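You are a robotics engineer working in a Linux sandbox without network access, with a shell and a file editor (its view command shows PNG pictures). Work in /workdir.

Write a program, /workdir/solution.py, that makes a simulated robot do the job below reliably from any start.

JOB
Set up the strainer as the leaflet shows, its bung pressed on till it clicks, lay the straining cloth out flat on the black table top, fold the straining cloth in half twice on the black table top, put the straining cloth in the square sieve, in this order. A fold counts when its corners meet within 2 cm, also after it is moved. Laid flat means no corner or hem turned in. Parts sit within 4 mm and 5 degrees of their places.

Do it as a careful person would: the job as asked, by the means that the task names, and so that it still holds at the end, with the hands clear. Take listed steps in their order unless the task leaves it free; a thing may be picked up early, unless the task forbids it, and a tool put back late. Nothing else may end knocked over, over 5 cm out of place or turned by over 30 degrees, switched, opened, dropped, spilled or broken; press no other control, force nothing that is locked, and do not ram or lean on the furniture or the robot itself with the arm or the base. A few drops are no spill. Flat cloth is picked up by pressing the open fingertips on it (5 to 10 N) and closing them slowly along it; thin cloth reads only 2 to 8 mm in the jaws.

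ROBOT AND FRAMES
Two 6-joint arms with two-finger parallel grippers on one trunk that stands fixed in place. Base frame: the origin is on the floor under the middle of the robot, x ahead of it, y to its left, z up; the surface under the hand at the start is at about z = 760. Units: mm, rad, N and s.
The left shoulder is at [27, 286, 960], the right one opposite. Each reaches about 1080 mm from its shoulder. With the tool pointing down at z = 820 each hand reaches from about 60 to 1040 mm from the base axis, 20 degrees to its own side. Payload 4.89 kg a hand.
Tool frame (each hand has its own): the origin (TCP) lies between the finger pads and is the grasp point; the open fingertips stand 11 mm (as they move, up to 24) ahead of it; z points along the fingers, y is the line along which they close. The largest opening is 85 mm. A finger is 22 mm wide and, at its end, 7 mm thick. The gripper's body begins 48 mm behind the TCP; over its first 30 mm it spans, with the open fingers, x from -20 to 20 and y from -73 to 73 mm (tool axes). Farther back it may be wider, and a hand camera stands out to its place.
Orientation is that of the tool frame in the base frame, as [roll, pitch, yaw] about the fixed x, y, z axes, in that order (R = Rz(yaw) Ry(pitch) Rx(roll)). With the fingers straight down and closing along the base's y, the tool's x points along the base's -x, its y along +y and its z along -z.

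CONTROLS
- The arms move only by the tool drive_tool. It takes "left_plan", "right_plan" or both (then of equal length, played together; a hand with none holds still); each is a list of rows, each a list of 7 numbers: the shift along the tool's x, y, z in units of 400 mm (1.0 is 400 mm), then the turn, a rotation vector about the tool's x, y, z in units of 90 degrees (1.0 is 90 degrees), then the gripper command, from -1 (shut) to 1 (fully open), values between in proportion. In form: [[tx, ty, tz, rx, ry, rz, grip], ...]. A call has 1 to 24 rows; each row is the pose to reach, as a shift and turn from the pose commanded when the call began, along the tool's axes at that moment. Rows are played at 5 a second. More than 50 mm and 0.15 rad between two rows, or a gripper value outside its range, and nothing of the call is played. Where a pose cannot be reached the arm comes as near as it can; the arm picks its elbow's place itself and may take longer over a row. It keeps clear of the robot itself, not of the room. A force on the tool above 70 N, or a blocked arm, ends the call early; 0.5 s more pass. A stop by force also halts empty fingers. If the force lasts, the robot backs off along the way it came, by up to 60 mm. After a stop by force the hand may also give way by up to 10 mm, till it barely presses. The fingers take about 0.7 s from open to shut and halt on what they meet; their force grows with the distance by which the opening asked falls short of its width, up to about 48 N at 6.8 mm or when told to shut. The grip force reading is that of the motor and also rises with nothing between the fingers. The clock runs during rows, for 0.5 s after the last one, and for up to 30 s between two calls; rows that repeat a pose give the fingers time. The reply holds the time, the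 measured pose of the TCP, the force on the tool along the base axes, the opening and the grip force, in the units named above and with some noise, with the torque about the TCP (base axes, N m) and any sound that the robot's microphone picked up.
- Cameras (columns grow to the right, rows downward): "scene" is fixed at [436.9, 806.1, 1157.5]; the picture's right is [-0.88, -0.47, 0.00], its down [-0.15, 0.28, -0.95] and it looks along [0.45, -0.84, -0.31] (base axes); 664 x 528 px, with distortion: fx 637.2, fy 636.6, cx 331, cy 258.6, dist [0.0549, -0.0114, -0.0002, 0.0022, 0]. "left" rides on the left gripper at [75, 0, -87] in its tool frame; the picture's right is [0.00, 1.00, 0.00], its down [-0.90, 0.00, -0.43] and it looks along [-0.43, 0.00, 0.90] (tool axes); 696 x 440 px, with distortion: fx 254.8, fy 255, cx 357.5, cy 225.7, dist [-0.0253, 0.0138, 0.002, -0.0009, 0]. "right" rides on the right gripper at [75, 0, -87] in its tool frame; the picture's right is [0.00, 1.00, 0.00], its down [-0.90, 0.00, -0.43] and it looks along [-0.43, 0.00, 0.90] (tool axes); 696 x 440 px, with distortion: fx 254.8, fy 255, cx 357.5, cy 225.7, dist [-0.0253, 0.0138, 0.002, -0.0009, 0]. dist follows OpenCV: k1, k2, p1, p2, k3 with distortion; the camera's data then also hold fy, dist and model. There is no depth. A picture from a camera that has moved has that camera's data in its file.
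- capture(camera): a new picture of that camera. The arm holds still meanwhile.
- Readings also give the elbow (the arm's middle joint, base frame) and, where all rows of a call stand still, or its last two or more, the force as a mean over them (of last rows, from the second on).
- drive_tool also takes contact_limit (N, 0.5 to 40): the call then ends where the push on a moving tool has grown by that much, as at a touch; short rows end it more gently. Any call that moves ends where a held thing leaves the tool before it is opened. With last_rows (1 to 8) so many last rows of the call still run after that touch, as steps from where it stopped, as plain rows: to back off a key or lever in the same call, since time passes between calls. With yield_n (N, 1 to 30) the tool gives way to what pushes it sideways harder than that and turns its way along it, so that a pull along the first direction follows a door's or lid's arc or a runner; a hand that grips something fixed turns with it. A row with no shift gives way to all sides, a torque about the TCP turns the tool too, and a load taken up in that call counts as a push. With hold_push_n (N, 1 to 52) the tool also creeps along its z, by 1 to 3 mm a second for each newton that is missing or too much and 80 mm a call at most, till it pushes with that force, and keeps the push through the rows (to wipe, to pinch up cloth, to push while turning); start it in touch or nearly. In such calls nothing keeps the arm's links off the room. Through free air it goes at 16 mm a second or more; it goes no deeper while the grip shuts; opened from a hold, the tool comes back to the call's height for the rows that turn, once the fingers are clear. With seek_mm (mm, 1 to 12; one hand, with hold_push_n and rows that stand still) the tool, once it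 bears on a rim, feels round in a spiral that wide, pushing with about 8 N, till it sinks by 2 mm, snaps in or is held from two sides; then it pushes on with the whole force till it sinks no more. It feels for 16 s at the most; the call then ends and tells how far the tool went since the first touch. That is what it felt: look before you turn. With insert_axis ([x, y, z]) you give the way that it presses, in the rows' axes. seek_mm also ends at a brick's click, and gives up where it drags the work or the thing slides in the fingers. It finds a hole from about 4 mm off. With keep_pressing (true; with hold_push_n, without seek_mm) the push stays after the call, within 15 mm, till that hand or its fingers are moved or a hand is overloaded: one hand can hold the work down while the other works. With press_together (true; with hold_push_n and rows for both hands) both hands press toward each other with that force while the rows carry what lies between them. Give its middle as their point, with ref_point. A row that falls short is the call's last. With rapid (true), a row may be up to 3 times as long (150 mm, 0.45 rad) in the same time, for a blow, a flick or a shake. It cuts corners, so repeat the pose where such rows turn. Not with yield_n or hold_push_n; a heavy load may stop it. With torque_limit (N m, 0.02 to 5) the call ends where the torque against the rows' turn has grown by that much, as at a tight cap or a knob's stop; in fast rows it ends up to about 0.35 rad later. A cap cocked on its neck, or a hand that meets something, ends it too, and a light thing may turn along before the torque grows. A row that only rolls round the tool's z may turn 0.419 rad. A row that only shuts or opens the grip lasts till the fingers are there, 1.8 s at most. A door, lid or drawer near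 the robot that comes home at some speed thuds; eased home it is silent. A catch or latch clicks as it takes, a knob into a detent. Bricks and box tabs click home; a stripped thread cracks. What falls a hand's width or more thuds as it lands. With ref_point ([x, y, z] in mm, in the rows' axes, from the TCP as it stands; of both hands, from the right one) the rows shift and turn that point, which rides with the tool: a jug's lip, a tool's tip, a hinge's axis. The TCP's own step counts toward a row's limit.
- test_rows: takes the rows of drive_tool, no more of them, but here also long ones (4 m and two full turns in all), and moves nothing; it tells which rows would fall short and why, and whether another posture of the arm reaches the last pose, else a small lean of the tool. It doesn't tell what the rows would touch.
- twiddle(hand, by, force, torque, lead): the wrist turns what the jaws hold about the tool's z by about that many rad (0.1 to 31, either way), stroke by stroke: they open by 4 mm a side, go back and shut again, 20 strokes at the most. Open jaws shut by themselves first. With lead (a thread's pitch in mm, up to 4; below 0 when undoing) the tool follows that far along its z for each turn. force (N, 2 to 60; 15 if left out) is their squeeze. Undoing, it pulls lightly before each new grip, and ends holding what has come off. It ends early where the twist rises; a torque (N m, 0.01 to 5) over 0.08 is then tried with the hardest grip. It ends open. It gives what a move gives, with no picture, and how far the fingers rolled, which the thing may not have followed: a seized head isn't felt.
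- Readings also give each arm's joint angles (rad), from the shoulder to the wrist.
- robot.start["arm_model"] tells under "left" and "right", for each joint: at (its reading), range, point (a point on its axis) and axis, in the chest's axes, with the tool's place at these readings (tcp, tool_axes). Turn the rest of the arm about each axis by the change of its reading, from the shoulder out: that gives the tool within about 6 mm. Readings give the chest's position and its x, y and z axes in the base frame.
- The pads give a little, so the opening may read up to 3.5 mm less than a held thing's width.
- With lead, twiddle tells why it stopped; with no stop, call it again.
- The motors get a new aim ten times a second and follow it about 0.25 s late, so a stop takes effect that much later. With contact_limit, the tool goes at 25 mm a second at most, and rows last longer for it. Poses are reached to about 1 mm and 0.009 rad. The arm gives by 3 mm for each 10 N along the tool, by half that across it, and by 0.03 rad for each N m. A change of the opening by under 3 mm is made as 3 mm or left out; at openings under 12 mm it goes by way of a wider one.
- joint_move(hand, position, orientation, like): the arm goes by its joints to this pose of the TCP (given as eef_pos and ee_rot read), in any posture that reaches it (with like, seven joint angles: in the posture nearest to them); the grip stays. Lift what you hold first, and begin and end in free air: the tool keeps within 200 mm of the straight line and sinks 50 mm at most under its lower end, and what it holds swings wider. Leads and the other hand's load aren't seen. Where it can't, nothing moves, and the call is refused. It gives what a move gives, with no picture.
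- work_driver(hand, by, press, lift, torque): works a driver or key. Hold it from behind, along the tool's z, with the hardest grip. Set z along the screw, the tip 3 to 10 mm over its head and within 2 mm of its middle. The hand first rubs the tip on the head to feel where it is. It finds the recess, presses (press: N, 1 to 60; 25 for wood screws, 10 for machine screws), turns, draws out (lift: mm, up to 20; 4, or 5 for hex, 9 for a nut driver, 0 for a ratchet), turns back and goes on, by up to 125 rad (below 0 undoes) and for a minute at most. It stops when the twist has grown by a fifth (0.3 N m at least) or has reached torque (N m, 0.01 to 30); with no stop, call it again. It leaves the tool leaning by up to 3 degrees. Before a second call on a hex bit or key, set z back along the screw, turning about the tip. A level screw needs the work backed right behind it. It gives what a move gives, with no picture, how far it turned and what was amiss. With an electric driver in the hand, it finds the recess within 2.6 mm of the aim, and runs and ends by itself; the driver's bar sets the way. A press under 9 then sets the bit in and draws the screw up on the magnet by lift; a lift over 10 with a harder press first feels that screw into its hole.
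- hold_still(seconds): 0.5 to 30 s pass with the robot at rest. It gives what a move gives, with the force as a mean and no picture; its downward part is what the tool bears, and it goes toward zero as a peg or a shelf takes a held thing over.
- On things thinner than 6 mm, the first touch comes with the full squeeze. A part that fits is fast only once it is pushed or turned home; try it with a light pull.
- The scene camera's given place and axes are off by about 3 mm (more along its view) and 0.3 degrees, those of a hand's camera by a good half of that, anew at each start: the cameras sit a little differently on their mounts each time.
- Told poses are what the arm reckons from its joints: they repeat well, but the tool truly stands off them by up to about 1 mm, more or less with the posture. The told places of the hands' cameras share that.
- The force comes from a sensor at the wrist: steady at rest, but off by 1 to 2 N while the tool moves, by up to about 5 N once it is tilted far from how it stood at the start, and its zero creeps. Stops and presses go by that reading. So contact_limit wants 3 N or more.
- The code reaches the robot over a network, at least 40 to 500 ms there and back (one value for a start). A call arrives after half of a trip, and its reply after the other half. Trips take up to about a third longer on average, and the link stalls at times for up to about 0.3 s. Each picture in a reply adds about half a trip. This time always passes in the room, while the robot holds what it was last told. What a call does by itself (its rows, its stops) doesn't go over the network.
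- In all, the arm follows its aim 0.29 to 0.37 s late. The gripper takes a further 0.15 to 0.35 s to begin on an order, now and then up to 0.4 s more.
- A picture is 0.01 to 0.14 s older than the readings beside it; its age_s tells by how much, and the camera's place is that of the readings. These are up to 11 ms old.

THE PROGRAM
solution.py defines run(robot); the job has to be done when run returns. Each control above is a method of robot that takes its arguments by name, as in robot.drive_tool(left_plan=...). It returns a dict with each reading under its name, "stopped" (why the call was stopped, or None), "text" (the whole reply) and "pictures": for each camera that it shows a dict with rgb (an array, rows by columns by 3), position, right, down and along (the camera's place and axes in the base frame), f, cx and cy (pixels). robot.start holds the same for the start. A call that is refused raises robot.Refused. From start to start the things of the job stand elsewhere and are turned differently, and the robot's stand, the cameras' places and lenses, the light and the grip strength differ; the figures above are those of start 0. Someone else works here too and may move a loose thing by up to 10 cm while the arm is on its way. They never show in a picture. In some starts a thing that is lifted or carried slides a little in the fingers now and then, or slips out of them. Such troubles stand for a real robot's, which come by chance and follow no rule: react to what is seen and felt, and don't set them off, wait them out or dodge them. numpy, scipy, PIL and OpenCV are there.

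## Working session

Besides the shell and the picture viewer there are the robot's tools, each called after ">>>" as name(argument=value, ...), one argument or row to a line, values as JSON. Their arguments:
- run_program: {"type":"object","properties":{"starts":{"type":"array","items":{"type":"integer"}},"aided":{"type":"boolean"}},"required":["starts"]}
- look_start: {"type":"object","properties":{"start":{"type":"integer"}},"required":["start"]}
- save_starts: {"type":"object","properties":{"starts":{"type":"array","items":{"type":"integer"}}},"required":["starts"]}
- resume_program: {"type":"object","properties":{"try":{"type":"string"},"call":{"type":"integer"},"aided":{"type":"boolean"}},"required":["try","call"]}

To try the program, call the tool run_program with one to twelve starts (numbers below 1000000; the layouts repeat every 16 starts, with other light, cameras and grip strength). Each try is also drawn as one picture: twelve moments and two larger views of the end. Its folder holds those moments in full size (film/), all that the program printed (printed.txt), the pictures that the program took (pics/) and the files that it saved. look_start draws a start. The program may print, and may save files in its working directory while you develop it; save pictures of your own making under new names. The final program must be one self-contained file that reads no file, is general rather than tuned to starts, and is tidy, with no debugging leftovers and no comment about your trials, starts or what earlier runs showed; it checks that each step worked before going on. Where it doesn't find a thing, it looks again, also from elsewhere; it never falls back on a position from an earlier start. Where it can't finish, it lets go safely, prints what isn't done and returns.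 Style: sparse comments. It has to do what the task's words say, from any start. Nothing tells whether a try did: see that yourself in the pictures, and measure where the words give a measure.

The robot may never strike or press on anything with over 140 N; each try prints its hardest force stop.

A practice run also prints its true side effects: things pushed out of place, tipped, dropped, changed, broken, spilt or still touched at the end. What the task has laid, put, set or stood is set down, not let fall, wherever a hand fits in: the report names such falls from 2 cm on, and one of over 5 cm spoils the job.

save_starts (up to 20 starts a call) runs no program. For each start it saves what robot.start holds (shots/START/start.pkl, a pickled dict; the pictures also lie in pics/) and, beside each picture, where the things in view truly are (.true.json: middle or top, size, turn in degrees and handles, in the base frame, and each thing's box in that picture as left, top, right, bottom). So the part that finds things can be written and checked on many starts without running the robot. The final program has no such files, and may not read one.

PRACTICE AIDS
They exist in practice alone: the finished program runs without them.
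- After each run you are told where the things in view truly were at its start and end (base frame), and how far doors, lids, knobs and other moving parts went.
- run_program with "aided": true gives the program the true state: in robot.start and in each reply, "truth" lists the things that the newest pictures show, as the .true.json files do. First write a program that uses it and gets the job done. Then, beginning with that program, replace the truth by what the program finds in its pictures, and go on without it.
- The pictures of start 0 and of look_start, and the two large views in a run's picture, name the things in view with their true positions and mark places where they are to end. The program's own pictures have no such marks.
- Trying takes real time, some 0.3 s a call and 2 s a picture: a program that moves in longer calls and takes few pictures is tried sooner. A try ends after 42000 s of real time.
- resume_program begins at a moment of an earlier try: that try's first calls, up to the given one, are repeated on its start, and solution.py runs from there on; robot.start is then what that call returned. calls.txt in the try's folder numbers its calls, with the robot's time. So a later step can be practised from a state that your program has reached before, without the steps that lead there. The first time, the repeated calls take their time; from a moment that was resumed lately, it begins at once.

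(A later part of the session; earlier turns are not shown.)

```bash
cd /workdir && cat dev/a_head.py dev/b_view.py dev/c_parts.py
```

```text
"""Sets up the strainer, then spreads the straining cloth, folds it twice and puts it in the sieve."""
import itertools
from contextlib import suppress
from dataclasses import dataclass

import cv2
import numpy as np
from scipy import ndimage
from scipy.optimize import least_squares
from scipy.spatial.transform import Rotation

TABLE, TABLE_DEPTH = 760.0, 800.0
HANDS = ("left", "right")
OTHER = {"left": "right", "right": "left"}
UP = np.array([0.0, 0.0, 1.0])
ARM_GAP, BODY_CLEAR, LINK_RADIUS = 30.0, 272.0, 45.0
CAMERA_AT = np.array([75.0, 0.0, -87.0])
CAMERA_AXES = np.array([[0.0, 1.0, 0.0], [-0.9026, 0.0, -0.4305], [-0.4305, 0.0, 0.9026]])

PAN_SIDE, PAN_HEIGHT = 221.0, 60.0
NOTCHES, NOTCH_WIDTH, NOTCH_FLOOR = (-70.0, 0.0, 70.0), 13.4, 38.0
NIPPLE_TOP = 19.0
BAR_LENGTH, BAR_WIDTH, BAR_HEIGHT, HEAD_LENGTH, HEAD_WIDTH = 241.0, 11.0, 10.5, 8.0, 20.0
SIEVE_SIDE, SIEVE_HEIGHT, SIEVE_WALL, SIEVE_BITE = 208.0, 36.0, 4.0, 20.0
CLOTH_SIDE, CLOTH_HEAP, CLOTH_ROUNDS = 312.0, 75.0, 60
PLEAT, TWO_LAYERS, LAYER = 1.05, 1.4, 0.35
GRIP_IN, HEM_OUT, SKEW = 22.0, 143.0, 0.35
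RAISED = np.array([20.0, 8.0, 57.0])
STRAINER = ("sieve", "pan", "walls", "heads")
BUNG_SIZE, BUNG_SEAT = 24.0, 18.5
BOARD_HEIGHT, RAIL_HEIGHT = 8.0, 16.0
BAR_ON_RAILS = TABLE + RAIL_HEIGHT + BAR_HEIGHT / 2


class GiveUp(Exception):
    """The job can't go on."""


class Mishap(Exception):
    """A step went wrong; it may be tried again after a new look."""


class PanMoved(Mishap):
    pass


class Slipped(Mishap):
    pass


# ---------------------------------------------------------------- geometry

def wrap(a, period=2 * np.pi):
    return (a + period / 2) % period - period / 2


def unit(v):
    return np.asarray(v, float) / max(np.linalg.norm(v), 1e-9)


def norm(v):
    return float(np.linalg.norm(v))


def bearing(v):
    return float(np.arctan2(v[1], v[0]))


def toward(a):
    return np.array([np.cos(a), np.sin(a), 0.0])


def at(xy, z):
    return np.array([xy[0], xy[1], z], float)


def turn(rotvec):
    return Rotation.from_rotvec(rotvec).as_matrix()


def down(heading=0.0, lean=0.0, roll=0.0):
    """Fingers down with the camera behind them as seen along the heading.

    lean points the fingers along the heading, roll points them to its left."""
    return turn(UP * heading) @ turn([roll, 0, 0]) @ turn([0, -lean, 0]) @ np.diag([-1.0, 1.0, -1.0])


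def heading_of(R):
    return bearing(R[:, 1]) - np.pi / 2


def tip_length(opening):
    return float(np.interp(opening, [0, 20, 40, 60, 85], [24.2, 24.2, 22.7, 19.0, 11.0]))


def square(centre, yaw, side, other=None):
    half = np.array([[1, 1], [-1, 1], [-1, -1], [1, -1]]) * [side / 2, (other or side) / 2]
    return np.asarray(centre, float)[:2] + half @ turn(UP * yaw)[:2, :2].T


def box_corners(x, y, z):
    return np.array([[a, b, c] for a in x for b in y for c in z], float)


# ---------------------------------------------------------------- pictures

class View:
    """A picture, its camera, and the pixels that the gripper doesn't hide."""

    def __init__(self, pic, opening=None, mount=None):
        self.rgb = np.ascontiguousarray(pic["rgb"])
        u, _, vt = np.linalg.svd(np.array([pic["right"], pic["down"], pic["along"]], float))
        self.told = np.array(pic["position"], float), u @ vt
        self.K = np.array([[pic["f"], 0, pic["cx"]], [0, pic.get("fy", pic["f"]), pic["cy"]], [0, 0, 1.0]])
        self.dist = np.array(pic.get("dist", np.zeros(5)), float)
        self.remount(np.zeros(6) if mount is None else mount)
        self.clear = np.full(self.rgb.shape[:2], 255, np.uint8)
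        self.clear[:3] = self.clear[-3:] = self.clear[:, :3] = self.clear[:, -3:] = 0
        if opening is not None:
            self.tool = self.told[1].T @ CAMERA_AXES
            self.tcp = self.told[0] - self.tool @ CAMERA_AT
            self.hide_gripper(opening)
        self.colour = self.balanced()
        self.grey = self.colour.mean(2)

    def remount(self, mount):
        """Applies the camera's mounting error: a shift and a turn in its own axes."""
        pos, axes = self.told
        self.pos, self.axes = pos + mount[:3] @ axes, turn(mount[3:]) @ axes

    def hide(self, points, margin=9):
        hull = cv2.convexHull(np.clip(self.project(points), -2000, 2000).astype(np.int32))
        cv2.fillConvexPoly(self.clear, hull, 0)
        cv2.polylines(self.clear, [hull], True, 0, 2 * margin)

    def hide_gripper(self, opening):
        w, tip = opening / 2, tip_length(opening)
        for s in (-1, 1):
            pad = box_corners((-11, 11), (s * w, s * (w + 8)), (tip, tip - 38))
            back = box_corners((-13, 13), (s * (w + 2), s * (w + 18)), (tip - 22, tip - 48))
            joint = box_corners((-18, 18), (s * (w + 2), s * (w + 34)), (tip - 44, tip - 52))
            root = box_corners((-18, 18), (s * 10, s * 68), (-78,))
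            for part in (pad, back, np.vstack([joint, root])):
                self.hide(self.tcp + part @ self.tool.T)
        self.hide(self.tcp + box_corners((-30, 25), (-30, 30), (-66, -90)) @ self.tool.T)
        if opening < 30:
            self.hide(self.tcp + box_corners((-18, 18), (-20, 20), (-26, -60)) @ self.tool.T)

    def balanced(self):
        """The picture with the table's grey made neutral. The black gripper tells roughly which hue that is."""
        img = self.rgb.astype(np.float32)
        px, clear = cv2.blur(img, (5, 5))[::4, ::4] + 1, self.clear[::4, ::4] > 0
        level = px.mean(2)
        ratio = np.log(px / level[..., None])
        cast = np.median(ratio[~clear & (level <= np.percentile(level[~clear], 60))], axis=0)
        for spread in (0.3, 0.2):
            plain = clear & (np.ptp(ratio - cast, axis=2) < spread) & (level > 25) & (level < np.percentile(level[clear], 70))
            cast = np.median(ratio[plain], axis=0) if plain.sum() > 300 else cast
        return img * np.exp(-cast).astype(np.float32)

    def project(self, points):
        c = (np.asarray(points, float) - self.pos) @ self.axes.T
        depth = np.maximum(c[..., 2], 1e-3)
        x, y = np.clip(c[..., 0] / depth, -4, 4), np.clip(c[..., 1] / depth, -4, 4)
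        k1, k2, p1, p2, k3 = self.dist
        r2 = np.minimum(x * x + y * y, 3.2)
        gain = 1 + r2 * (k1 + r2 * (k2 + r2 * k3))
        u = x * gain + 2 * p1 * x * y + p2 * (r2 + 2 * x * x)
        v = y * gain + p1 * (r2 + 2 * y * y) + 2 * p2 * x * y
        return np.stack([self.K[0, 0] * u + self.K[0, 2], self.K[1, 1] * v + self.K[1, 2]], -1)

    def rays(self, px):
        px = np.asarray(px, float)
        flat = cv2.undistortPoints(px.reshape(-1, 1, 2), self.K, self.dist).reshape(-1, 2)
        d = np.c_[flat, np.ones(len(flat))] @ self.axes
        return (d / np.linalg.norm(d, axis=1, keepdims=True)).reshape(*px.shape[:-1], 3)

    def on_plane(self, px, z):
        d = self.rays(px)
        return self.pos + d * ((z - self.pos[2]) / np.minimum(d[..., 2:], -1e-3))

    def pick(self, image, px):
        px = np.asarray(px, np.float32)
        flat = px if px.ndim == 3 else px.reshape(1, -1, 2)
        out = cv2.remap(image, flat[..., 0], flat[..., 1], cv2.INTER_LINEAR)
        return out if px.ndim == 3 else out[0]

    def sample(self, image, points):
        return self.pick(image, self.project(points))

    def sees(self, points):
        return self.sample(self.clear, points) > 250

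    def tint(self, channel):
        """How far one colour stands above the other two, as a share of the brightness."""
        img = cv2.GaussianBlur(self.colour, (0, 0), 0.7)
        return (img[..., channel] - np.delete(img, channel, 2).max(2)) / (img.max(2) + 15)


class Grid:
    """A raster over the table: rows run along x, columns along y."""

    def __init__(self, low, high, step):
        self.low, self.step = np.array(low[:2], float), step
        self.shape = tuple(int(n) for n in np.ceil((np.array(high[:2]) - self.low) / step))
        self.xy = self.low + step * np.stack(np.indices(self.shape), -1)

    def plane(self, z):
        return np.dstack([self.xy, np.full(self.shape, z)])

    def cell(self, xy):
        return (np.asarray(xy, float)[..., :2] - self.low) / self.step

    def place(self, cell):
        return self.low + self.step * np.asarray(cell, float)

    def value(self, image, xy, outside=0):
        cells = np.moveaxis(np.atleast_2d(self.cell(xy)), -1, 0)
        return ndimage.map_coordinates(image, cells, order=0, cval=outside)

    def polygon(self, corners):
        mask = np.zeros(self.shape, np.uint8)
        cv2.fillPoly(mask, [np.round(self.cell(corners)[:, ::-1] * 16).astype(np.int32)], 1, shift=4)
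        return mask > 0


def blobs(mask, least):
    """The mask's connected parts of at least so many pixels, the largest first."""
    count, labels, stats, _ = cv2.connectedComponentsWithStats(mask.astype(np.uint8))
    order = sorted(range(1, count), key=lambda i: -stats[i, cv2.CC_STAT_AREA])
    return [labels == i for i in order if stats[i, cv2.CC_STAT_AREA] >= least]


def disc(radius):
    return cv2.getStructuringElement(cv2.MORPH_ELLIPSE, (2 * int(radius) + 1,) * 2)


def morph(mask, how, radius):
    return cv2.morphologyEx(mask.astype(np.uint8), how, disc(radius)) > 0


def find_edges(view, image, points, outward, reach):
    """For outline points: where the image falls off most steeply going outward, within reach pixels."""
    px = view.project(points)
    normal = view.project(points + outward) - px
    along = view.project(points + np.cross(UP, outward)) - px
    along /= np.linalg.norm(along, axis=1, keepdims=True) + 1e-9
    normal -= along * (normal * along).sum(1, keepdims=True)
    normal /= np.linalg.norm(normal, axis=1, keepdims=True) + 1e-9
    steps = np.arange(-reach - 1, reach + 1.01, 0.25)
    line = px[:, None] + steps[:, None] * normal[:, None]
    profile = sum(view.pick(image, line + k * along[:, None]) for k in (-1.5, -0.5, 0.5, 1.5)) / 4
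    fall = -ndimage.gaussian_filter1d(profile, 2.5, axis=1, order=1, mode="nearest") * 4
    best = 4 + np.argmax(fall[:, 4:-4] * (1 - 0.4 * (steps[4:-4] / reach) ** 2), axis=1)
    rows = np.arange(len(px))
    for _ in range(3):
        best = np.clip(best + np.argmax([fall[rows, best + k] for k in (-1, 0, 1)], axis=0) - 1, 1, len(steps) - 2)
    a, b, c = (fall[rows, best + k] for k in (-1, 0, 1))
    offset = steps[best] + 0.25 * np.clip(0.5 * (a - c) / np.minimum(a - 2 * b + c, -1e-9), -1, 1)
    seen = view.pick(view.clear, line).min(1) > 250
    return px + offset[:, None] * normal, normal, np.where(seen, b, np.nan)


def fit_outline(views, images, outline, start, spread, least, reaches, mount=None):
    """Fits outline(pose, view) -> (points, outward) to the pictures; with mount, the camera's place too.

    Returns the pose, the mount, and the share of the visible outline that lies on an edge."""
    n = len(start)
    # The last unknown is the number of pixels by which blur widens the outline.
    prior = np.r_[start, [] if mount is None else np.zeros(6), 0.0]
    spread = np.r_[spread, [] if mount is None else [2.5, 2.5, 4.0, 0.004, 0.004, 0.004], 0.4]
    x, share = np.r_[start, [] if mount is None else mount, 0.0], 0.0

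    def misses(x):
        out = []
        for view, (px, normal, use) in zip(views, found):
            if mount is not None:
                view.remount(x[n:-1])
            out.append(((view.project(outline(x[:n], view)[0][use]) - px[use]) * normal[use]).sum(1))
        return np.concatenate(out) + x[-1]

    def cost(x):
        r = misses(x) / scale
        return np.r_[0.5 * np.sign(r) * np.sqrt(np.log1p(r * r)), (x - prior) / spread]

    for reach in reaches:
        found, visible = [], 0
        for view, image in zip(views, images):
            px, normal, strength = find_edges(view, image, *outline(x[:n], view), reach)
            found.append((px, normal, np.nan_to_num(strength) > least))
            visible += np.isfinite(strength).sum()
        if sum(use.sum() for _, _, use in found) < 15:
            return x[:n], x[n:-1], 0.0
        scale = max(0.3, reach / 6)
        x = least_squares(cost, x, x_scale=spread, max_nfev=25).x
        share = (np.abs(misses(x)) < 1.0).sum() / visible
    _S["grow"] = x[-1]
    return x[:n], x[n:-1], share

# ---------------------------------------------------------------- the parts in pictures

def square_outline(side, along):
    """Points on the four sides of a square about the origin, and their outward directions."""
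    sides = [toward(k * np.pi / 2) for k in range(4)]
    points = [d * side / 2 + np.outer(along, np.cross(UP, d)) for d in sides]
    return np.vstack(points), np.repeat(sides, len(along), axis=0)


def pan_outline(pose, view=None):
    """pose: x, y, yaw. The bars run along the pan's x."""
    along = np.r_[-104:-80:4, -59:-10:4, 11:60:4, 84:105:4]
    points, outward = square_outline(PAN_SIDE, along)
    R = turn(UP * pose[2])
    return at(pose, TABLE + PAN_HEIGHT) + points @ R.T, outward @ R.T


def sieve_frame(pose):
    return turn([pose[4], pose[5], 0]) @ turn(UP * pose[3])


def sieve_outline(pose, view=None):
    """pose: the middle of the rim, yaw, two tilts."""
    points, outward = square_outline(SIEVE_SIDE, np.arange(-88, 89, 5.5))
    R = sieve_frame(pose)
    points, outward = pose[:3] + points @ R.T, outward @ R.T
    if view is not None:
        points -= np.outer(((view.pos - points) * outward).sum(1) > 0, R[:, 2] * SIEVE_HEIGHT)
    return points, outward


def search_pan(views):
    """The pan's place and its yaw up to a quarter turn: a square of edges at the height of its rim."""
    grid = Grid((200, -500), (1200, 800), 2.0)
    plane = grid.plane(TABLE + PAN_HEIGHT)
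    slopes, foreign = [], np.zeros(grid.shape, np.float32)
    for view in views:
        flat, seen = np.log(view.sample(view.grey, plane) + 20), view.sees(plane)
        seen = morph(seen, cv2.MORPH_ERODE, 2)
        slopes.append([cv2.Sobel(flat, cv2.CV_32F, *d, ksize=3) * seen / 8 for d in ((0, 1), (1, 0))] + [seen])
        coloured = np.maximum(view.tint(1), view.tint(2)) > 0.12
        foreign = np.maximum(foreign, view.sample(coloured.astype(np.float32), plane) * seen)
    weight = np.maximum(sum(s[2].astype(np.float32) for s in slopes), 1.5)
    plain = cv2.blur(foreign, (90, 90)) < 0.04
    half, size = PAN_SIDE / 2 / grid.step, 171
    best = (0.0, None)
    for yaw in np.radians(np.arange(0, 90, 2.0)):
        sides = []
        for k in range(4):
            d = toward(yaw + k * np.pi / 2)[:2]
            fall = sum(np.clip(-(gx * d[0] + gy * d[1]), 0, 0.08) for gx, gy, _ in slopes) / weight
            ends = size // 2 + half * (d + np.outer([-0.95, 0.95], [-d[1], d[0]]))
            kernel = np.zeros((size, size), np.float32)
            cv2.line(kernel, *(tuple(int(round(16 * c)) for c in e[::-1]) for e in ends), 1.0, 1, shift=4)
            sides.append(cv2.filter2D(cv2.dilate(fall.astype(np.float32), disc(1)), -1, kernel / kernel.sum()))
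        score = (np.mean(sides, 0) + np.min(sides, 0)) * plain
        cell = np.unravel_index(np.argmax(score), grid.shape)
        if score[cell] > best[0]:
            best = score[cell], np.r_[grid.place(cell), yaw]
    return best[1] if best[0] > 0.06 else None


def notch_evidence(views, pose):
    """How much more the rim is broken at the notches' places on the pan's x walls than on its y walls."""
    score = np.zeros(2)
    offsets = np.arange(-14, 14.1, 1.0)
    for view in views:
        for k in range(4):
            d = toward(pose[2] + k * np.pi / 2)
            for notch in NOTCHES:
                rim = at(pose, TABLE + PAN_HEIGHT) + d * (PAN_SIDE / 2 - 1.5)
                rim = rim + np.outer(notch + offsets, np.cross(UP, d))
                if view.sees(rim).all():
                    level = np.log(view.sample(view.grey, rim) + 10)
                    gap = level[np.abs(offsets) < 5].mean()
                    score[k % 2] += np.clip(min(level[:5].mean(), level[-5:].mean()) - gap, -0.3, 0.3)
    return score[0] - score[1]


def bar_frame(pose):
    return turn(UP * pose[3]) @ turn([0, pose[4], 0])


def bar_outline(pose, view):
    """pose: the middle, yaw, pitch."""
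    half = BAR_LENGTH / 2
    points, outward = [], []
    for s in (-1, 1):
        edge = [([x, s * BAR_WIDTH / 2], [0, s]) for x in np.arange(-102, 103, 4.0)]
        edge += [([s * half, y], [s, 0]) for y in np.arange(-7, 7.1, 1.4)]
        edge += [([e * (half - x), s * HEAD_WIDTH / 2], [0, s]) for x in (3, 4, 5) for e in (-1, 1)]
        points += [[*p, BAR_HEIGHT / 2] for p, _ in edge]
        outward += [[*d, 0] for _, d in edge]
    R = bar_frame(pose)
    points, outward = pose[:3] + np.array(points) @ R.T, np.array(outward) @ R.T
    points -= np.outer(((view.pos - points) * outward).sum(1) > 0, R[:, 2] * BAR_HEIGHT)
    return points, outward


def whiteness(view):
    return view.colour.min(2)


def greenness(view):
    return view.colour @ np.float32([-0.5, 1, -0.5])


def bar_clarity(view, pose):
    """How white a streak is, and how far it stands out from what lies beside it and beyond its ends."""
    level, frame = np.log(whiteness(view) + 20), bar_frame(pose)

    def lightest(xs, ys):
        points = pose[:3] + box_corners(xs, ys, (0,)) @ frame.T
        return np.where(view.sees(points), view.sample(level, points), 0).reshape(len(xs), -1).max(1)

    xs = np.arange(-110, 111, 10.0)
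    shaft, beside = lightest(xs, (-3, 0, 3)), lightest(xs, (-17, 17))
    if (shaft > 0).sum() < 10:
        return 0.0
    own = np.median(shaft[shaft > 0])
    stands_out = min(np.percentile((shaft - beside)[shaft > 0], 25), own - lightest((-142, 142), (-3, 0, 3)).max())
    return stands_out + min(own - np.percentile(level[view.clear > 0], 99), 0)


def search_bars(view, z, low=(200, -750), high=(1150, 750)):
    """Places and yaws of bar-sized white streaks."""
    grid = Grid(low, high, 2.0)
    plane = grid.plane(z)
    seen = view.sees(plane)
    level = cv2.GaussianBlur(np.log(view.sample(whiteness(view), plane) + 20), (0, 0), 1.0)

    def shifted(image, d):
        M = np.float32([[1, 0, -d[1] / grid.step], [0, 1, -d[0] / grid.step]])
        return cv2.warpAffine(image, M, image.shape[::-1], borderMode=cv2.BORDER_REPLICATE)

    seen = seen & (view.sample(np.maximum(view.tint(1), view.tint(2)), plane) < 0.07)
    best, yaws = np.zeros(grid.shape, np.float32), np.zeros(grid.shape)
    for yaw in np.radians(np.arange(0, 180, 2.0)):
        d, n = toward(yaw)[:2], toward(yaw + np.pi / 2)[:2]
        ridge = np.clip(level - np.maximum(shifted(level, n * 15), shifted(level, -n * 15)), 0, 0.4) * seen
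        kernel = np.zeros((121, 121), np.float32)
        ends = 60 + np.outer([-1, 1], d) * (BAR_LENGTH / 2 - 2) / grid.step
        cv2.line(kernel, *(tuple(int(round(16 * c)) for c in e[::-1]) for e in ends), 1.0, 1, shift=4)
        score = cv2.filter2D(ridge.astype(np.float32), -1, kernel / kernel.sum())
        beyond = np.maximum(*(shifted(ridge.astype(np.float32), s * d * (BAR_LENGTH / 2 + 22)) for s in (-1, 1)))
        score -= 0.8 * beyond
        yaws[score > best] = yaw
        best = np.maximum(best, score)
    found = []
    while best.max() > 0.2 and len(found) < 8:
        cell = np.unravel_index(np.argmax(best), grid.shape)
        found.append(np.r_[grid.place(cell), z, yaws[cell], 0.0])
        best[grid.polygon(square(found[-1], yaws[cell], 2 * BAR_LENGTH, 36))] = 0
    return [bar for bar in found if bar_clarity(view, bar) > -0.05]


def streak_ends(view, pose):
    """The rays to the two ends of the white streak through pose."""
    level, frame, xs = np.log(whiteness(view) + 20), bar_frame(pose), np.arange(0, 230, 1.5)
    lines = [pose[:3] + box_corners(s * xs, (-4, 0, 4), (0,)) @ frame.T for s in (-1, 1)]
    levels = [view.sample(level, line).reshape(-1, 3).max(1) for line in lines]
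    own = np.median([along[xs < 70] for along in levels])
    ends = [line[1 + 3 * np.argmax(np.cumsum(np.clip(along - own + 0.17, -0.17, 0.1)))] for line, along in zip(lines, levels)]
    return view.rays(view.project(ends))


def bar_from_ends(views, poses):
    """Where a bar is, at whatever height and slope, from its streaks in several pictures."""
    rays = [streak_ends(v, np.r_[p[:3], poses[0][3] + wrap(p[3] - poses[0][3], np.pi), 0]) for v, p in zip(views, poses)]
    ends = []
    for k in range(2):
        across = [np.eye(3) - np.outer(r[k], r[k]) for r in rays]
        ends.append(np.linalg.lstsq(sum(across), sum(A @ v.pos for A, v in zip(across, views)), rcond=None)[0])
    axis = unit(ends[1] - ends[0])
    return np.r_[np.mean(ends, 0) - UP * BAR_HEIGHT / 2, bearing(axis), -np.arcsin(axis[2])]


def common_mask(views, masks, grid, z, least=2):
    """Where on the plane z every picture that sees the place shows the mask."""
    plane = grid.plane(z)
    seen = np.array([v.sees(plane) for v in views])
    hit = np.array([v.sample(m.astype(np.uint8) * 255, plane) > 127 for v, m in zip(views, masks)])
    return (hit | ~seen).all(0) & (seen.sum(0) >= min(least, len(views)))


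def search_bung(views, grid):
    masks = [morph(v.tint(0) > 0.33, cv2.MORPH_DILATE, 2) for v in views]
    for least in (2, 1):
        for z in (TABLE + 14, TABLE + 40, TABLE + 70):
            found = blobs(common_mask(views, masks, grid, z, least), 330 / grid.step ** 2)
            found = [b for b in found if b.sum() < 3000 / grid.step ** 2]
            if found:
                return at(grid.xy[found[0]].mean(0), z)
    return None


def red_blob(view, near):
    """The whole outline, in pixels, of the bung-sized red thing nearest to a place."""
    size = view.K[0, 0] * BUNG_SIZE / ((near - view.pos) @ view.axes[2])
    best = None
    for blob in blobs(view.tint(0) > 0.3, 0.4 * size ** 2):
        px = np.argwhere(blob)[:, ::-1]
        off = norm(px.mean(0) - view.project(near)) / size
        if off < 5.5 and view.clear[blob].min() > 0 and (best is None or off < best[0]):
            best = off, cv2.convexHull(px.astype(np.float32))[:, 0]
    return None if best is None else best[1]


def fit_bung(views, near):
    """The bung's middle and axis from its outlines; the axis points to its closed end."""
    outlines = [red_blob(v, near) for v in views]
    if any(o is None for o in outlines):
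        return None
    angles = np.linspace(0, 2 * np.pi, 36, endpoint=False)
    fan = np.c_[np.cos(angles), np.sin(angles)]

    def misses(centre, axis, grow):
        a = unit(np.cross(axis, [0.3, 0.5, 0.81]))
        ring = fan @ [a, np.cross(axis, a)] * BUNG_SIZE / 2
        ends = [ring + axis * h for h in (-BUNG_SIZE / 2, BUNG_SIZE / 2 - 2)] + [0.85 * ring + axis * BUNG_SIZE / 2]
        hull = centre + np.vstack(ends)
        return np.concatenate([(v.project(hull) @ fan.T).max(0) + grow - (o @ fan.T).max(0)
                               for v, o in zip(views, outlines)])

    guess = views[-1].on_plane(outlines[-1].mean(0), near[2])
    fits = [least_squares(lambda x: np.r_[misses(x[:3], UP, x[3]), x[3]], np.r_[guess, 0], loss="soft_l1")]
    for yaw in np.arange(4) * np.pi / 4:
        fits.append(least_squares(lambda x: np.r_[misses(x[:3], toward(x[4]), x[3]), x[3]],
                                  np.r_[guess, 0, yaw], loss="soft_l1"))
    x = min(fits, key=lambda f: f.cost * (1 if len(f.x) == 4 else 1.5)).x
    return x[:3], UP.copy() if len(x) == 4 else toward(x[4])


def shows_hole(view, centre, axis):
    """Whether the bung's end along axis is its open one."""
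    a = unit(np.cross(axis, [0.3, 0.5, 0.81]))
    angles = np.linspace(0, 2 * np.pi, 16, endpoint=False)
    ring = np.c_[np.cos(angles), np.sin(angles)] @ [a, np.cross(axis, a)]
    face = centre + axis * BUNG_SIZE / 2
    inner, outer = (np.mean(view.sample(view.colour[..., 0].copy(), face + ring * r)) for r in (3.0, 8.5))
    return inner < 0.8 * outer


def search_sieve(views, grid):
    masks = [morph(v.tint(1) > 0.09, cv2.MORPH_CLOSE, 4) for v in views]
    for z in (TABLE + 30, TABLE + 70):
        for blob in blobs(common_mask(views, masks, grid, z, 1), 22000 / grid.step ** 2):
            (x, y), size, angle = cv2.minAreaRect(grid.xy[blob].astype(np.float32))
            if 150 < min(size) and max(size) < 290:
                return np.array([x, y, z + 12, np.radians(angle), 0, 0])
    return None


def cloth_mask(view, zone):
    """The pixels of light, sharply outlined stuff within zone; gleams on the table have soft outlines."""
    zone = zone & (view.clear > 0)
    level = np.log(cv2.GaussianBlur(view.grey, (0, 0), 0.8) + 10)
    smooth = cv2.GaussianBlur(view.colour, (0, 0), 2.0)
    warmth = (smooth[..., :2].mean(2) - smooth[..., 2]) / (smooth.mean(2) + 10)
    coloured = np.max([view.tint(0) - 0.12, view.tint(1), view.tint(2)], axis=0) > 0.1
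    zone &= ~morph(coloured, cv2.MORPH_DILATE, 2)
    if zone.sum() < 500:
        return np.zeros_like(zone)
    dark = zone & (level <= np.percentile(level[zone], 30))
    score = level - np.median(level[dark]) + 7 * np.clip(warmth - np.median(warmth[dark]), -0.1, 0.1)
    score = ndimage.median_filter(score, 3)
    slope = np.hypot(cv2.Sobel(level, cv2.CV_32F, 1, 0), cv2.Sobel(level, cv2.CV_32F, 0, 1)) / 8
    top = np.percentile(score[zone], 99)
    seeds = np.zeros(zone.shape, np.int32)
    seeds[~zone | morph(score < 0.3 * top, cv2.MORPH_ERODE, 1)] = 1
    seeds[morph(zone & (score > 0.68 * top), cv2.MORPH_ERODE, 1)] = 2
    relief = np.clip(level * 80 - 250, 0, 255).astype(np.uint8)
    mask = cv2.watershed(cv2.merge([relief] * 3), seeds) != 1
    mask &= zone
    keep = np.zeros_like(mask)
    sharp = cv2.dilate(slope, disc(2))
    for blob in blobs(ndimage.binary_fill_holes(mask), 150):
        rim = blob & ~morph(blob, cv2.MORPH_ERODE, 1) & morph(zone, cv2.MORPH_ERODE, 3)
        if rim.sum() > 20 and np.median(sharp[rim]) > 0.08:
            keep |= blob
    return keep
```

```bash
cd /workdir && cat dev/d_table.py dev/g_outline.py dev/y_run.py dev/z_dev.py dev/m21.py; sed -n 120,170p dev/t.py
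```

```text
# ---------------------------------------------------------------- the table

class Table:
    """What stands where on the table, as a map of heights."""

    def __init__(self):
        self.grid = Grid((150, -800), (1250, 850), 3.0)
        self.top = np.zeros(self.grid.shape, bool)
        self.edge, self.things = 0.0, {}
        self.leaflet = np.zeros(self.grid.shape)

    def mark(self, name, corners, height):
        self.things[name] = self.grid.polygon(corners), height

    def heights(self, without=(), margin=0.0):
        out = self.leaflet.copy()
        for name, (mask, height) in self.things.items():
            if name not in without:
                out = np.maximum(out, mask * height)
        if margin:
            out = cv2.dilate(out, disc(np.ceil(margin / self.grid.step)))
        return TABLE + out

    def bare(self, without=()):
        return self.top & (self.heights(without) <= TABLE)

    def room(self, without=()):
        """The distance from each cell to the nearest thing or edge."""
        return ndimage.distance_transform_edt(np.pad(self.bare(without), 1))[1:-1, 1:-1] * self.grid.step

    def zone(self, view, without=()):
        """The pixels in which only the table top, the cloth or the things named can show."""
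        rows, cols = np.indices(view.grey.shape)
        px = np.dstack([cols, rows])[::2, ::2].astype(float)
        heights = self.heights(("cloth", *without), 6.0)
        ok = self.grid.value(morph(self.top, cv2.MORPH_ERODE, 1), view.on_plane(px, TABLE))
        for z in TABLE + np.array([0.5, 20, 40, 60, 84]):
            ok &= self.grid.value(heights, view.on_plane(px, z), 0) < z
        return cv2.resize(ok.astype(np.uint8), view.grey.shape[::-1], interpolation=cv2.INTER_NEAREST) > 0

    def find_top(self, views):
        """The top ends toward the robot where the floor begins to show."""
        grid = self.grid
        floor = []
        for v in views:
            c = cv2.GaussianBlur(v.colour, (0, 0), 1.0)
            floor.append(((c[..., 0] - c[..., 2]) / (c.mean(2) + 10) > 0.17) & (v.tint(0) < 0.25))
        shows = np.zeros(grid.shape, bool)
        for v, mask in zip(views, floor):
            shows |= common_mask([v], [mask], grid, TABLE)
        shows = morph(shows, cv2.MORPH_OPEN, 2)
        x, y = grid.xy[:, 0, 0], grid.xy[0, :, 1]
        middle = np.abs(y - 50) < 400
        rows = np.flatnonzero((shows[:, middle].mean(1) > 0.3) & (x < 560))
        if not len(rows):
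            return False
        band = np.abs(x - x[rows[-1]]) < 40
        ends = [(y[j], x[np.flatnonzero(shows[:, j] & band)[-1]]) for j in np.flatnonzero(middle)
                if (shows[:, j] & band).any()]
        ends = np.array(ends)
        line = least_squares(lambda k: k[0] + k[1] * ends[:, 0] - ends[:, 1], [x[rows[-1]], 0], loss="cauchy", f_scale=3).x
        self.top = grid.xy[..., 0] > line[0] + line[1] * grid.xy[..., 1] + 4
        self.top &= grid.xy[..., 0] < line[0] + TABLE_DEPTH
        self.edge = line[0]
        return True

    def trim_top(self):
        """Sideways, only the stretch that things stand on is known to be table."""
        y = self.grid.xy[..., 1]
        taken = y[self.things["board"][0] | self.things["pan"][0]]
        self.top &= (y > taken.min()) & (y < taken.max() + 15)

    def find_board(self, views):
        grid = self.grid
        masks = [np.maximum(v.tint(2), v.tint(1)) > 0.1 for v in views]
        plane = grid.plane(TABLE + BOARD_HEIGHT)
        votes = sum((v.sample(v.tint(2), plane) > 0.12) * v.sees(plane) * 1.0 for v in views)
        blue = (votes > 0) & common_mask(views, [morph(m, cv2.MORPH_CLOSE, 8) for m in masks], grid, plane[0, 0, 2], 1)
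        blue = morph(morph(blue & (grid.xy[..., 0] > grid.xy[self.top][:, 0].min()), cv2.MORPH_OPEN, 2), cv2.MORPH_CLOSE, 6)
        found = blobs(blue, 25000 / grid.step ** 2)
        if not found:
            return False
        self.mark("board", cv2.boxPoints(cv2.minAreaRect(grid.xy[found[0]].astype(np.float32))), RAIL_HEIGHT)
        return True

    def find_leaflet(self, views):
        """The leaflet's foot is the long straight step from the dark table to white paper."""
        grid = self.grid
        plane = grid.plane(TABLE + 2)
        total, count = np.zeros(grid.shape, np.float32), np.zeros(grid.shape, np.float32)
        for v in views:
            level = np.log(v.sample(whiteness(v), plane) + 20)
            seen = morph(v.sees(plane), cv2.MORPH_ERODE, 3)
            total += np.clip(np.roll(level, -2, 0) - np.roll(level, 2, 0), 0, 0.7) * seen
            count += seen
        step = total / np.maximum(count, 1) * (grid.xy[..., 0] < grid.xy[self.top][:, 0].max() - 60)
        step *= grid.xy[..., 0] > 560
        best = (0.3, None, 0.0)
        for yaw in np.radians(np.arange(-20, 21, 1.0)):
            kernel = np.zeros((151, 151), np.float32)
            ends = 75 + np.outer([-1, 1], toward(yaw + np.pi / 2)[:2]) * 210 / grid.step
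            cv2.line(kernel, *(tuple(int(round(16 * c)) for c in e[::-1]) for e in ends), 1.0, 1, shift=4)
            score = cv2.filter2D(step.astype(np.float32), -1, kernel / kernel.sum()) * (np.abs(grid.xy[..., 1] - 70) < 280)
            cell = np.unravel_index(np.argmax(score), grid.shape)
            if score[cell] > best[0]:
                best = score[cell], grid.place(cell), yaw
        if best[1] is None:
            return False
        behind, aside = np.moveaxis((grid.xy - best[1]) @ turn(UP * best[2])[:2, :2], -1, 0)
        self.leaflet = np.clip(behind * 2.0 + 12, 0, 270) * ((behind > -4) & (np.abs(aside) < 222))
        return True

    def cloth_in(self, views):
        """The cloth's footprint on the map, or None."""
        masks = [cloth_mask(v, self.zone(v)) for v in views]
        found = blobs(morph(common_mask(views, masks, self.grid, TABLE + 4, 1), cv2.MORPH_OPEN, 1), 8000 / self.grid.step ** 2)
        return found[0] if found else None



# ---------------------------------------------------------------- the cloth in pictures

def fit_line(points):
    """A point on the line through points, and its direction from the first to the last."""
    middle = points.mean(0)
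    d = np.linalg.svd(points - middle, full_matrices=False)[2][0]
    return middle, d * np.sign(d @ (points[-1] - points[0]))


def cross(a, b):
    return a[..., 0] * b[..., 1] - a[..., 1] * b[..., 0]


def crossing(a, b):
    return a[0] + a[1] * cross(b[0] - a[0], b[1]) / (cross(a[1], b[1]) or 1e-9)


class Corner:
    """A point of the outline where it turns sharply, and how much it looks like one of the cloth's own corners."""

    def __init__(self, outline, index):
        self.index = index
        runs = [outline.stretch(index, index + s * 160) for s in (1, -1)]
        lines = [fit_line(run[3:20]) for run in runs]
        self.tip, self.blunt = outline.points[index], norm(crossing(*lines) - outline.points[index])
        if self.blunt < 12:
            self.tip = (self.tip + crossing(*lines)) / 2
        self.angle = np.degrees(np.arccos(np.clip(lines[0][1] @ lines[1][1], -1, 1)))
        self.hems = [at(d, 0) for _, d in lines]
        self.inward = unit(sum(self.hems))
        self.straight = []
        for run, (middle, d) in zip(runs, lines):
            off = np.abs(cross(run - middle, d)) - 0.08 * np.linalg.norm(run - self.tip, axis=1)
            self.straight.append(outline.SPACING * (3 + np.argmax(np.r_[off[3:] > 1.5, True])))
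        inside = self.tip + np.array([a * lines[0][1] + b * lines[1][1]
                                      for a in range(6, 50, 3) for b in range(6, 56 - a, 3)])
        inside = np.c_[inside, np.full(len(inside), TABLE + 2)]
        levels = [np.log(v.sample(v.grey, inside) + 10) for v in outline.views if v.sees(inside).all()]
        self.rough = np.mean([level.std() for level in levels]) if levels else 0.1
        self.quality = np.exp(-0.5 * ((self.angle - 90) / 16) ** 2 - max(self.blunt - 3, 0) / 8 - self.rough / 0.15)
        self.quality *= np.clip(min(self.straight) / 70, 0.4, 1)


class Outline:
    """The cloth's outline on a level, as evenly spaced points, anticlockwise."""

    SPACING = 2.0

    def __init__(self, views, grid, z, blob, unknown):
        self.views, self.grid, self.z = views, grid, z
        contour = max(cv2.findContours(blob.astype(np.uint8), cv2.RETR_EXTERNAL, cv2.CHAIN_APPROX_NONE)[0], key=len)
        points = ndimage.gaussian_filter1d(grid.place(contour[:, 0, ::-1]), 1.0, axis=0, mode="wrap")
        self.area = cross(points, np.roll(points, -1, 0)).sum() / 2
        points, self.area = points[::int(np.sign(self.area))], abs(self.area)
        way = np.r_[0, np.cumsum(np.linalg.norm(np.diff(points, axis=0), axis=1))]
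        self.points = np.stack([np.interp(np.arange(0, way[-1], self.SPACING), way, c) for c in points.T], 1)
        self.cut = grid.value(morph(unknown, cv2.MORPH_DILATE, 3), self.points, True)
        self.middle = (self.points.min(0) + self.points.max(0)) / 2

    @classmethod
    def find(cls, views, zones, masks, near, z=TABLE + 2):
        grid = Grid(near[:2] - 450, near[:2] + 450, 1.25)
        plane = grid.plane(z)
        seen = np.array([v.sample((zone & (v.clear > 0)).astype(np.uint8) * 255, plane) > 250 for v, zone in zip(views, zones)])
        hit = np.array([v.sample(mask.astype(np.uint8) * 255, plane) > 127 for v, mask in zip(views, masks)])
        found = blobs(morph((hit | ~seen).all(0) & seen.any(0), cv2.MORPH_OPEN, 1), 4000 / grid.step ** 2)
        return cls(views, grid, z, found[0], ~seen.any(0)) if found else None

    def stretch(self, first, last):
        return self.points[np.arange(first, last, 1 if last > first else -1) % len(self.points)]

    def corners(self):
        ahead, behind = (np.roll(self.points, s * 12, 0) - self.points for s in (-1, 1))
        inner = np.arctan2(cross(ahead, behind), (ahead * behind).sum(1)) % (2 * np.pi)
        sharpest = (inner == ndimage.minimum_filter1d(inner, 21, mode="wrap")) & (inner < np.radians(145))
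        return [Corner(self, i) for i in np.flatnonzero(sharpest & ~ndimage.maximum_filter1d(self.cut, 15, mode="wrap"))]

    def hem(self, corner, sense):
        """The outline from a corner on, for as long as it runs without a kink."""
        run = self.stretch(corner.index, corner.index + sense * 165)
        heading = np.unwrap(np.arctan2(*(run[8:] - run[:-8]).T[::-1]))
        kink = np.abs(heading[8:] - heading[:-8]) > 0.5
        kink |= np.abs(heading[8:] - heading[4]) > 0.8
        kink[:6] = False
        return run[:10 + np.argmax(np.r_[kink, True])]

    def to_bulge(self, corner, rng):
        """The outline from a corner to a place that stands well out to one side of it."""
        offsets = self.points - corner.tip
        score = np.abs(cross(offsets, unit(offsets.mean(0)))) + 25 * np.sign(cross(offsets, offsets.mean(0))) * rng.normal()
        score -= np.maximum(np.abs(np.linalg.norm(offsets, axis=1) - rng.uniform(170, 250)) - 30, 0)
        count = int(wrap(np.argmax(score) - corner.index, len(self.points)))
        return self.stretch(corner.index, corner.index + np.sign(count) * max(abs(count) + 13, 40))

    def steps(self, a, b):
        return int(wrap(b.index - a.index, len(self.points)))

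    def between(self, a, b):
        """The outline's length between two corners, the shorter way round, and how far it strays from straight."""
        run = self.stretch(a.index, a.index + self.steps(a, b))
        return len(run) * self.SPACING, np.abs(cross(run - a.tip, unit(b.tip - a.tip))).max()

    def quad(self):
        """The four corners of the best quadrilateral, how far the outline misses each, and its worst stray."""
        box = cv2.boxPoints(cv2.minAreaRect(self.points.astype(np.float32)))
        box = box[np.argsort([bearing(c - box.mean(0)) for c in box])]
        ends = [int(np.argmax(self.points @ (unit(c - box[k - 1]) + unit(c - box[(k + 1) % 4])))) for k, c in enumerate(box)]
        sides = [self.stretch(a, a + max((b - a) % len(self.points), 12)) for a, b in zip(ends, np.roll(ends, -1))]
        lines = [[fit_line(part) for part in (side[4:][:len(side) // 3 + 2], side[:-4][-len(side) // 3 - 2:])] for side in sides]
        corners = np.array([crossing(lines[k - 1][1], lines[k][0]) for k in range(4)])
        blunt = np.array([np.linalg.norm(self.points - c, axis=1).min() for c in corners])
        stray = max(np.abs(cross(side - corners[k], unit(corners[(k + 1) % 4] - corners[k]))).max() for k, side in enumerate(sides))
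        return corners, blunt, stray

    def shadows(self, polygon):
        """The area of narrow shadows within a polygon, such as a flap casts."""
        inside, areas = morph(self.grid.polygon(polygon), cv2.MORPH_ERODE, 10) > 0, []
        for view in self.views:
            grey = cv2.GaussianBlur(view.sample(view.grey.astype(np.float32), self.grid.plane(self.z)), (0, 0), 1.0)
            areas.append((inside & (grey < 0.85 * cv2.morphologyEx(grey, cv2.MORPH_CLOSE, disc(8)))).sum() * self.grid.step ** 2)
        return min(areas)


def side_lengths(corners):
    return np.linalg.norm(np.roll(corners, -1, 0) - corners, axis=1)


def run(robot):
    job = Job(robot)
    steps = [("press the bung on", job.do_bung), ("seat the bars", job.do_bars), ("seat the sieve", job.do_sieve),
             ("spread the cloth, fold it twice and put it in the sieve", job.do_cloth)]
    try:
        while steps:
            steps[0][1]()
            del steps[0]
    except GiveUp as trouble:
        print(f"Stopped: {trouble}. Not done: {'; '.join(name for name, _ in steps)}.")
        job.recover()
    else:
        print("The job is done.")


import pickle, builtins, traceback, time, os, re
np.set_printoptions(precision=2, suppress=True, linewidth=200, legacy="1.25")
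_S = {"t": 0.0, "n": 0, "meta": [], "calls": 0}
_m = re.search(r"start(\d+)", os.getcwd())
START = int(_m.group(1)) if _m else -1

def print(*a, **k):
    with open("log.txt", "a") as f:
        builtins.print(f"[{_S['calls']} {_S['t']:.0f}s p{_S['n']}]", *a, file=f)
    with open("clock.txt", "a") as f:
        builtins.print(_S['calls'], _S['t'], time.time(), str(a[0])[:20], file=f)

log = print

class Spy:
    def __init__(self, robot):
        self._r, self.start, self.Refused = robot, robot.start, robot.Refused
        self.truth = robot.start.get("truth")
        if "arm_model" not in self.start or "left_eef_pos" not in self.start:
            self.start = dict(self.hold_still(seconds=0.5))
            self.start["arm_model"] = {"left": {"point": [[60, 420, 0]]}, "right": {"point": [[60, -420, 0]]}}
    def __getattr__(self, name):
        f = getattr(self._r, name)
        def call(**k):
            r = f(**k)
            _S["calls"] += 1
            _S["t"] = r.get("time", _S["t"])
            if name == "capture":
                self.truth = r.get("truth"); self.pic = r["pictures"][k["camera"]]
            extra = [l for l in r["text"].split("\n") if not l.startswith(("left_", "right_", "chest", "time", "taken", "stops so far")) and "as much as was" not in l and "joints allow" not in l and "every row" not in l]
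            if len(extra) == 1 and extra[0].startswith("stops so far") and "|" not in extra[0]: extra = []
            if extra: print("   >>", " | ".join(extra)[:130 if name == "test_rows" else 300])
            return r
        return call

_look = Arms.look
def _look2(self, camera):
    v = _look(self, camera)
    _S["n"] += 1
    pic = {k: x for k, x in self.robot.pic.items() if k != "rgb"}
    _S["meta"].append(dict(pic=pic, cam=camera, opening=self.width(camera) if camera in HANDS else None, mount=self.mount.get(camera),
                           truth=self.robot.truth, call=_S["calls"], tag=_S.pop("tag", None), now={k: x for k, x in self.now.items() if k not in ("pictures", "text", "truth", "arm_model")}))
    pickle.dump(_S["meta"], open("meta.pkl", "wb"))
    v.truth = self.robot.truth
    for t in v.truth or []:
        if t["name"] == "straining cloth" and _S.get("cloth"):
            K = np.array(t["own_corners"])
            print("   truth", K.astype(int).tolist(), t["top_z"], t["lies_open"], np.linalg.norm(K - np.roll(K, -1, 0), axis=1).astype(int))
    return v
Arms.look = _look2

def peek(job, tag=None):
    _S["tag"] = tag
    v = job.arms.look("scene")
    t = [t for t in v.truth or [] if t["name"] == "straining cloth"]
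    return np.array(t[0]["own_corners"]) if t else None

def tip_log(job, tag):
    arms = job.arms
    if not job.arms.robot.start.get("truth") and not job.arms.robot.truth: return
    _S["cloth"] = False; K = peek(job); _S["cloth"] = True
    if K is None: return
    if tag.startswith("ease"):
        _S["ref"] = {h: (arms.tip(h), unit(at(arms.tip(h) - arms.tip(OTHER[h]), 0)), int(np.argmin(np.linalg.norm(K - arms.tip(h), axis=1)))) for h in HANDS}
    log("TIPS", tag, [(h[0], [round((K[k] - p) @ o), round((K[k] - p) @ job.crease), round(K[k][2] - TABLE)], round((arms.tip(h) - p) @ o), round(arms.tip(h)[2] - TABLE), round(job.spots[h].opening)) for h, (p, o, k) in _S["ref"].items()])

def state(job, *cams):
    a = job.arms
    cloth = _S.get("cloth"); _S["cloth"] = False
    K = peek(job, "state")
    for h in cams:
        _S["tag"] = "grip"; a.look(h)
    _S["cloth"] = cloth
    hands = [(round(a.width(h), 1), (a.tip(h) - UP * TABLE).round().astype(int).tolist()) for h in HANDS]
    if K is None: return hands
    return hands, (K - UP * TABLE).round().astype(int).tolist(), "gap", int(max(norm(p - q) for p in K for q in K))

_recover = Bench.recover
def _recover2(self):
    _S["mishaps"] = _S.get("mishaps", 0) + 1
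    if _S["mishaps"] > _S.get("cap", 12): raise RuntimeError("dev cap")
    _recover(self)
Bench.recover = _recover2

_do_cloth = Job.do_cloth
def _do_cloth2(job):
    _S["cloth"] = True; _S["mishaps"] = 0; print("ASSEMBLED")
    pickle.dump(dict(table=job.table.__dict__ | {"grid": None}, pan=job.pan, sieve=job.sieve, mount=job.arms.mount), open("state.pkl", "wb"))
    _do_cloth(job); print("FINISHED", peek(job))
Job.do_cloth = _do_cloth2
main = run

def run(robot):
    try:
        main(Spy(robot))
    except BaseException:
        print(traceback.format_exc())
        builtins.print(traceback.format_exc().splitlines()[-1])


def main(robot):
    job = Job(robot); arms = job.arms
    job.survey()
    log("edge", job.table.edge)
    job.cloth = at(job.table.grid.xy[job.table.things["cloth"][0]].mean(0), TABLE)
    pickle.dump(dict(table=job.table.__dict__ | {"grid": None}, pan=job.pan, sieve=None, mount=job.arms.mount), open("state.pkl", "wb"))
    for aim in (job.cloth + [130, 0, 0], np.array([470.0, 90, TABLE])):
        poses = {h: arms.eye_pose(h, aim + [0, s * 115, 0], 0.0, 440, 95) or arms.home(h) for h, s in zip(HANDS, (1, -1))}
        arms.move_all({h: arms.route(h, *pose, 85.0) for h, pose in poses.items()})
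        _S["tag"] = "see"
        [arms.look(h) for h in HANDS]
        v=r[n];t=cloth_truth(v)
        if t is None: continue
        c=v.project(np.array(t['centre']))
        im=cv2.resize(cv2.getRectSubPix(bgr(v),(size,size),(float(c[0]),float(c[1]))),(px,px),interpolation=cv2.INTER_CUBIC);cv2.putText(im,f"p{n} {v.meta.get('tag')}",(3,14),0,.5,(0,255,255),1);ims.append(im)
    mont(ims,out,cols,1)
def tipcrops(d,ns,size=130,px=260,cols=5,out='/workdir/tmp/a.png'):
    r=Run(d);ims=[]
    for n in ns:
        v=r[n];t=cloth_truth(v);K=np.array(t['own_corners']);c=v.project(K.mean(0))
        im=cv2.resize(cv2.getRectSubPix(bgr(v),(size,size),(float(c[0]),float(c[1]))),(px,px),interpolation=cv2.INTER_CUBIC)
        for i,k in enumerate(K):
            p=(v.project(k)-c)*px/size+px/2;dots(im,p,(0,0,255),2);cv2.putText(im,str(i),(int(p[0])+3,int(p[1])-3),0,.4,(255,0,0),1)
        cv2.putText(im,f"p{n} {v.meta.get('tag')}",(3,14),0,.5,(0,255,255),1);ims.append(im)
    mont(ims,out,cols,1)
log=print
LAYOUTS={0:'086_start80',1:'086_start81',2:'086_start82',3:'086_start83',4:'079_start68',5:'086_start85',6:'079_start70',7:'071_start55',8:'079_start72',9:'079_start73',11:'079_start75',12:'084_start44',14:'059_start46',15:'086_start95'}
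def peek(*a): return None
tip_log=state=peek
LAYOUTS.update({10:'096_start106',13:'096_start109',1:'096_start97',2:'096_start98',9:'096_start105',12:'096_start108'})
def kin_job(d):
    """A Job whose arms just go where they are told; job.worst keeps the least slack, gap and clearance."""
    r,job=fake_job(d);arms=job.arms;job.worst={};job.span=270
    job.table.things.pop('cloth',None)
    if hasattr(job,'mark_heads'): job.mark_heads()
    def put(h,p,R,w):
        arms.now=dict(arms.now);arms.now[h+'_eef_pos']=list(p);arms.now[h+'_ee_rot']=list(Rotation.from_matrix(R).as_euler('xyz'))
        arms.now[h+'_gripper_width']=max(w,4.0);arms.asked[h]=w;arms.now[h+'_grasp_force']=40
    def note(k,v):
        import inspect
        fn=[f.function for f in inspect.stack() if f.function in ('reach_for','hang_pair','lay','fold','scoop','carry_in','smooth','unpinch','press','withdraw','draw_out','see_cloth','touch')]
        key=(k,fn[0] if fn else '?');job.worst[key]=min(job.worst.get(key,1e9),v)
    def play(paths,**o):
        H=job.table.heights(('cloth','board'));H[H<=TABLE]-=50;n=max(map(len,paths.values()));w=dict(slack=1e9,gap=1e9,clear=1e9);hit=False
        for k in range(n):
            for h,path in paths.items():
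                p,R,op=path[min(k,len(path)-1)];put(h,p,R,op)
                w['slack']=min(w['slack'],arms.slack(h,p,R));w['clear']=min(w['clear'],arms.clearance(p,R,gripper_points(op),H))
            w['gap']=min(w['gap'],arms.gap({},15))
            if o.get('contact_limit')==3.5 and norm(arms.tip('left')-arms.tip('right'))>job.span: hit=True;break
            if o.get('contact_limit')==4 and min(arms.clearance(arms.pos(h),arms.rot(h),gripper_points(arms.asked[h]),H*0+TABLE) for h in paths)<0: hit=True;break
        for k,v in w.items(): note(k,v)
        return hit
    arms.play=play;arms.rest=lambda *a:None
    for h in HANDS: put(h,*arms.home(h),85.0)
    return job
def bad(job):
    out={k:round(v) for k,v in job.worst.items() if v<{'slack':0,'gap':30,'clear':0}[k[0]]};job.worst.clear();return out
def shot(s,h):
    st=pickle.load(open(f'/workdir/shots/{s}/start.pkl','rb'))
    v=View(st['pictures'][h],st[h+'_gripper_width']);t=json.load(open(f'/workdir/shots/{s}/pics/000_{h}.true.json'));v.truth=t if isinstance(t,list) else t.get('things',t);return v
SHOTS=lambda:sorted(int(d.split('/')[-1]) for d in glob.glob('/workdir/shots/*'))
```

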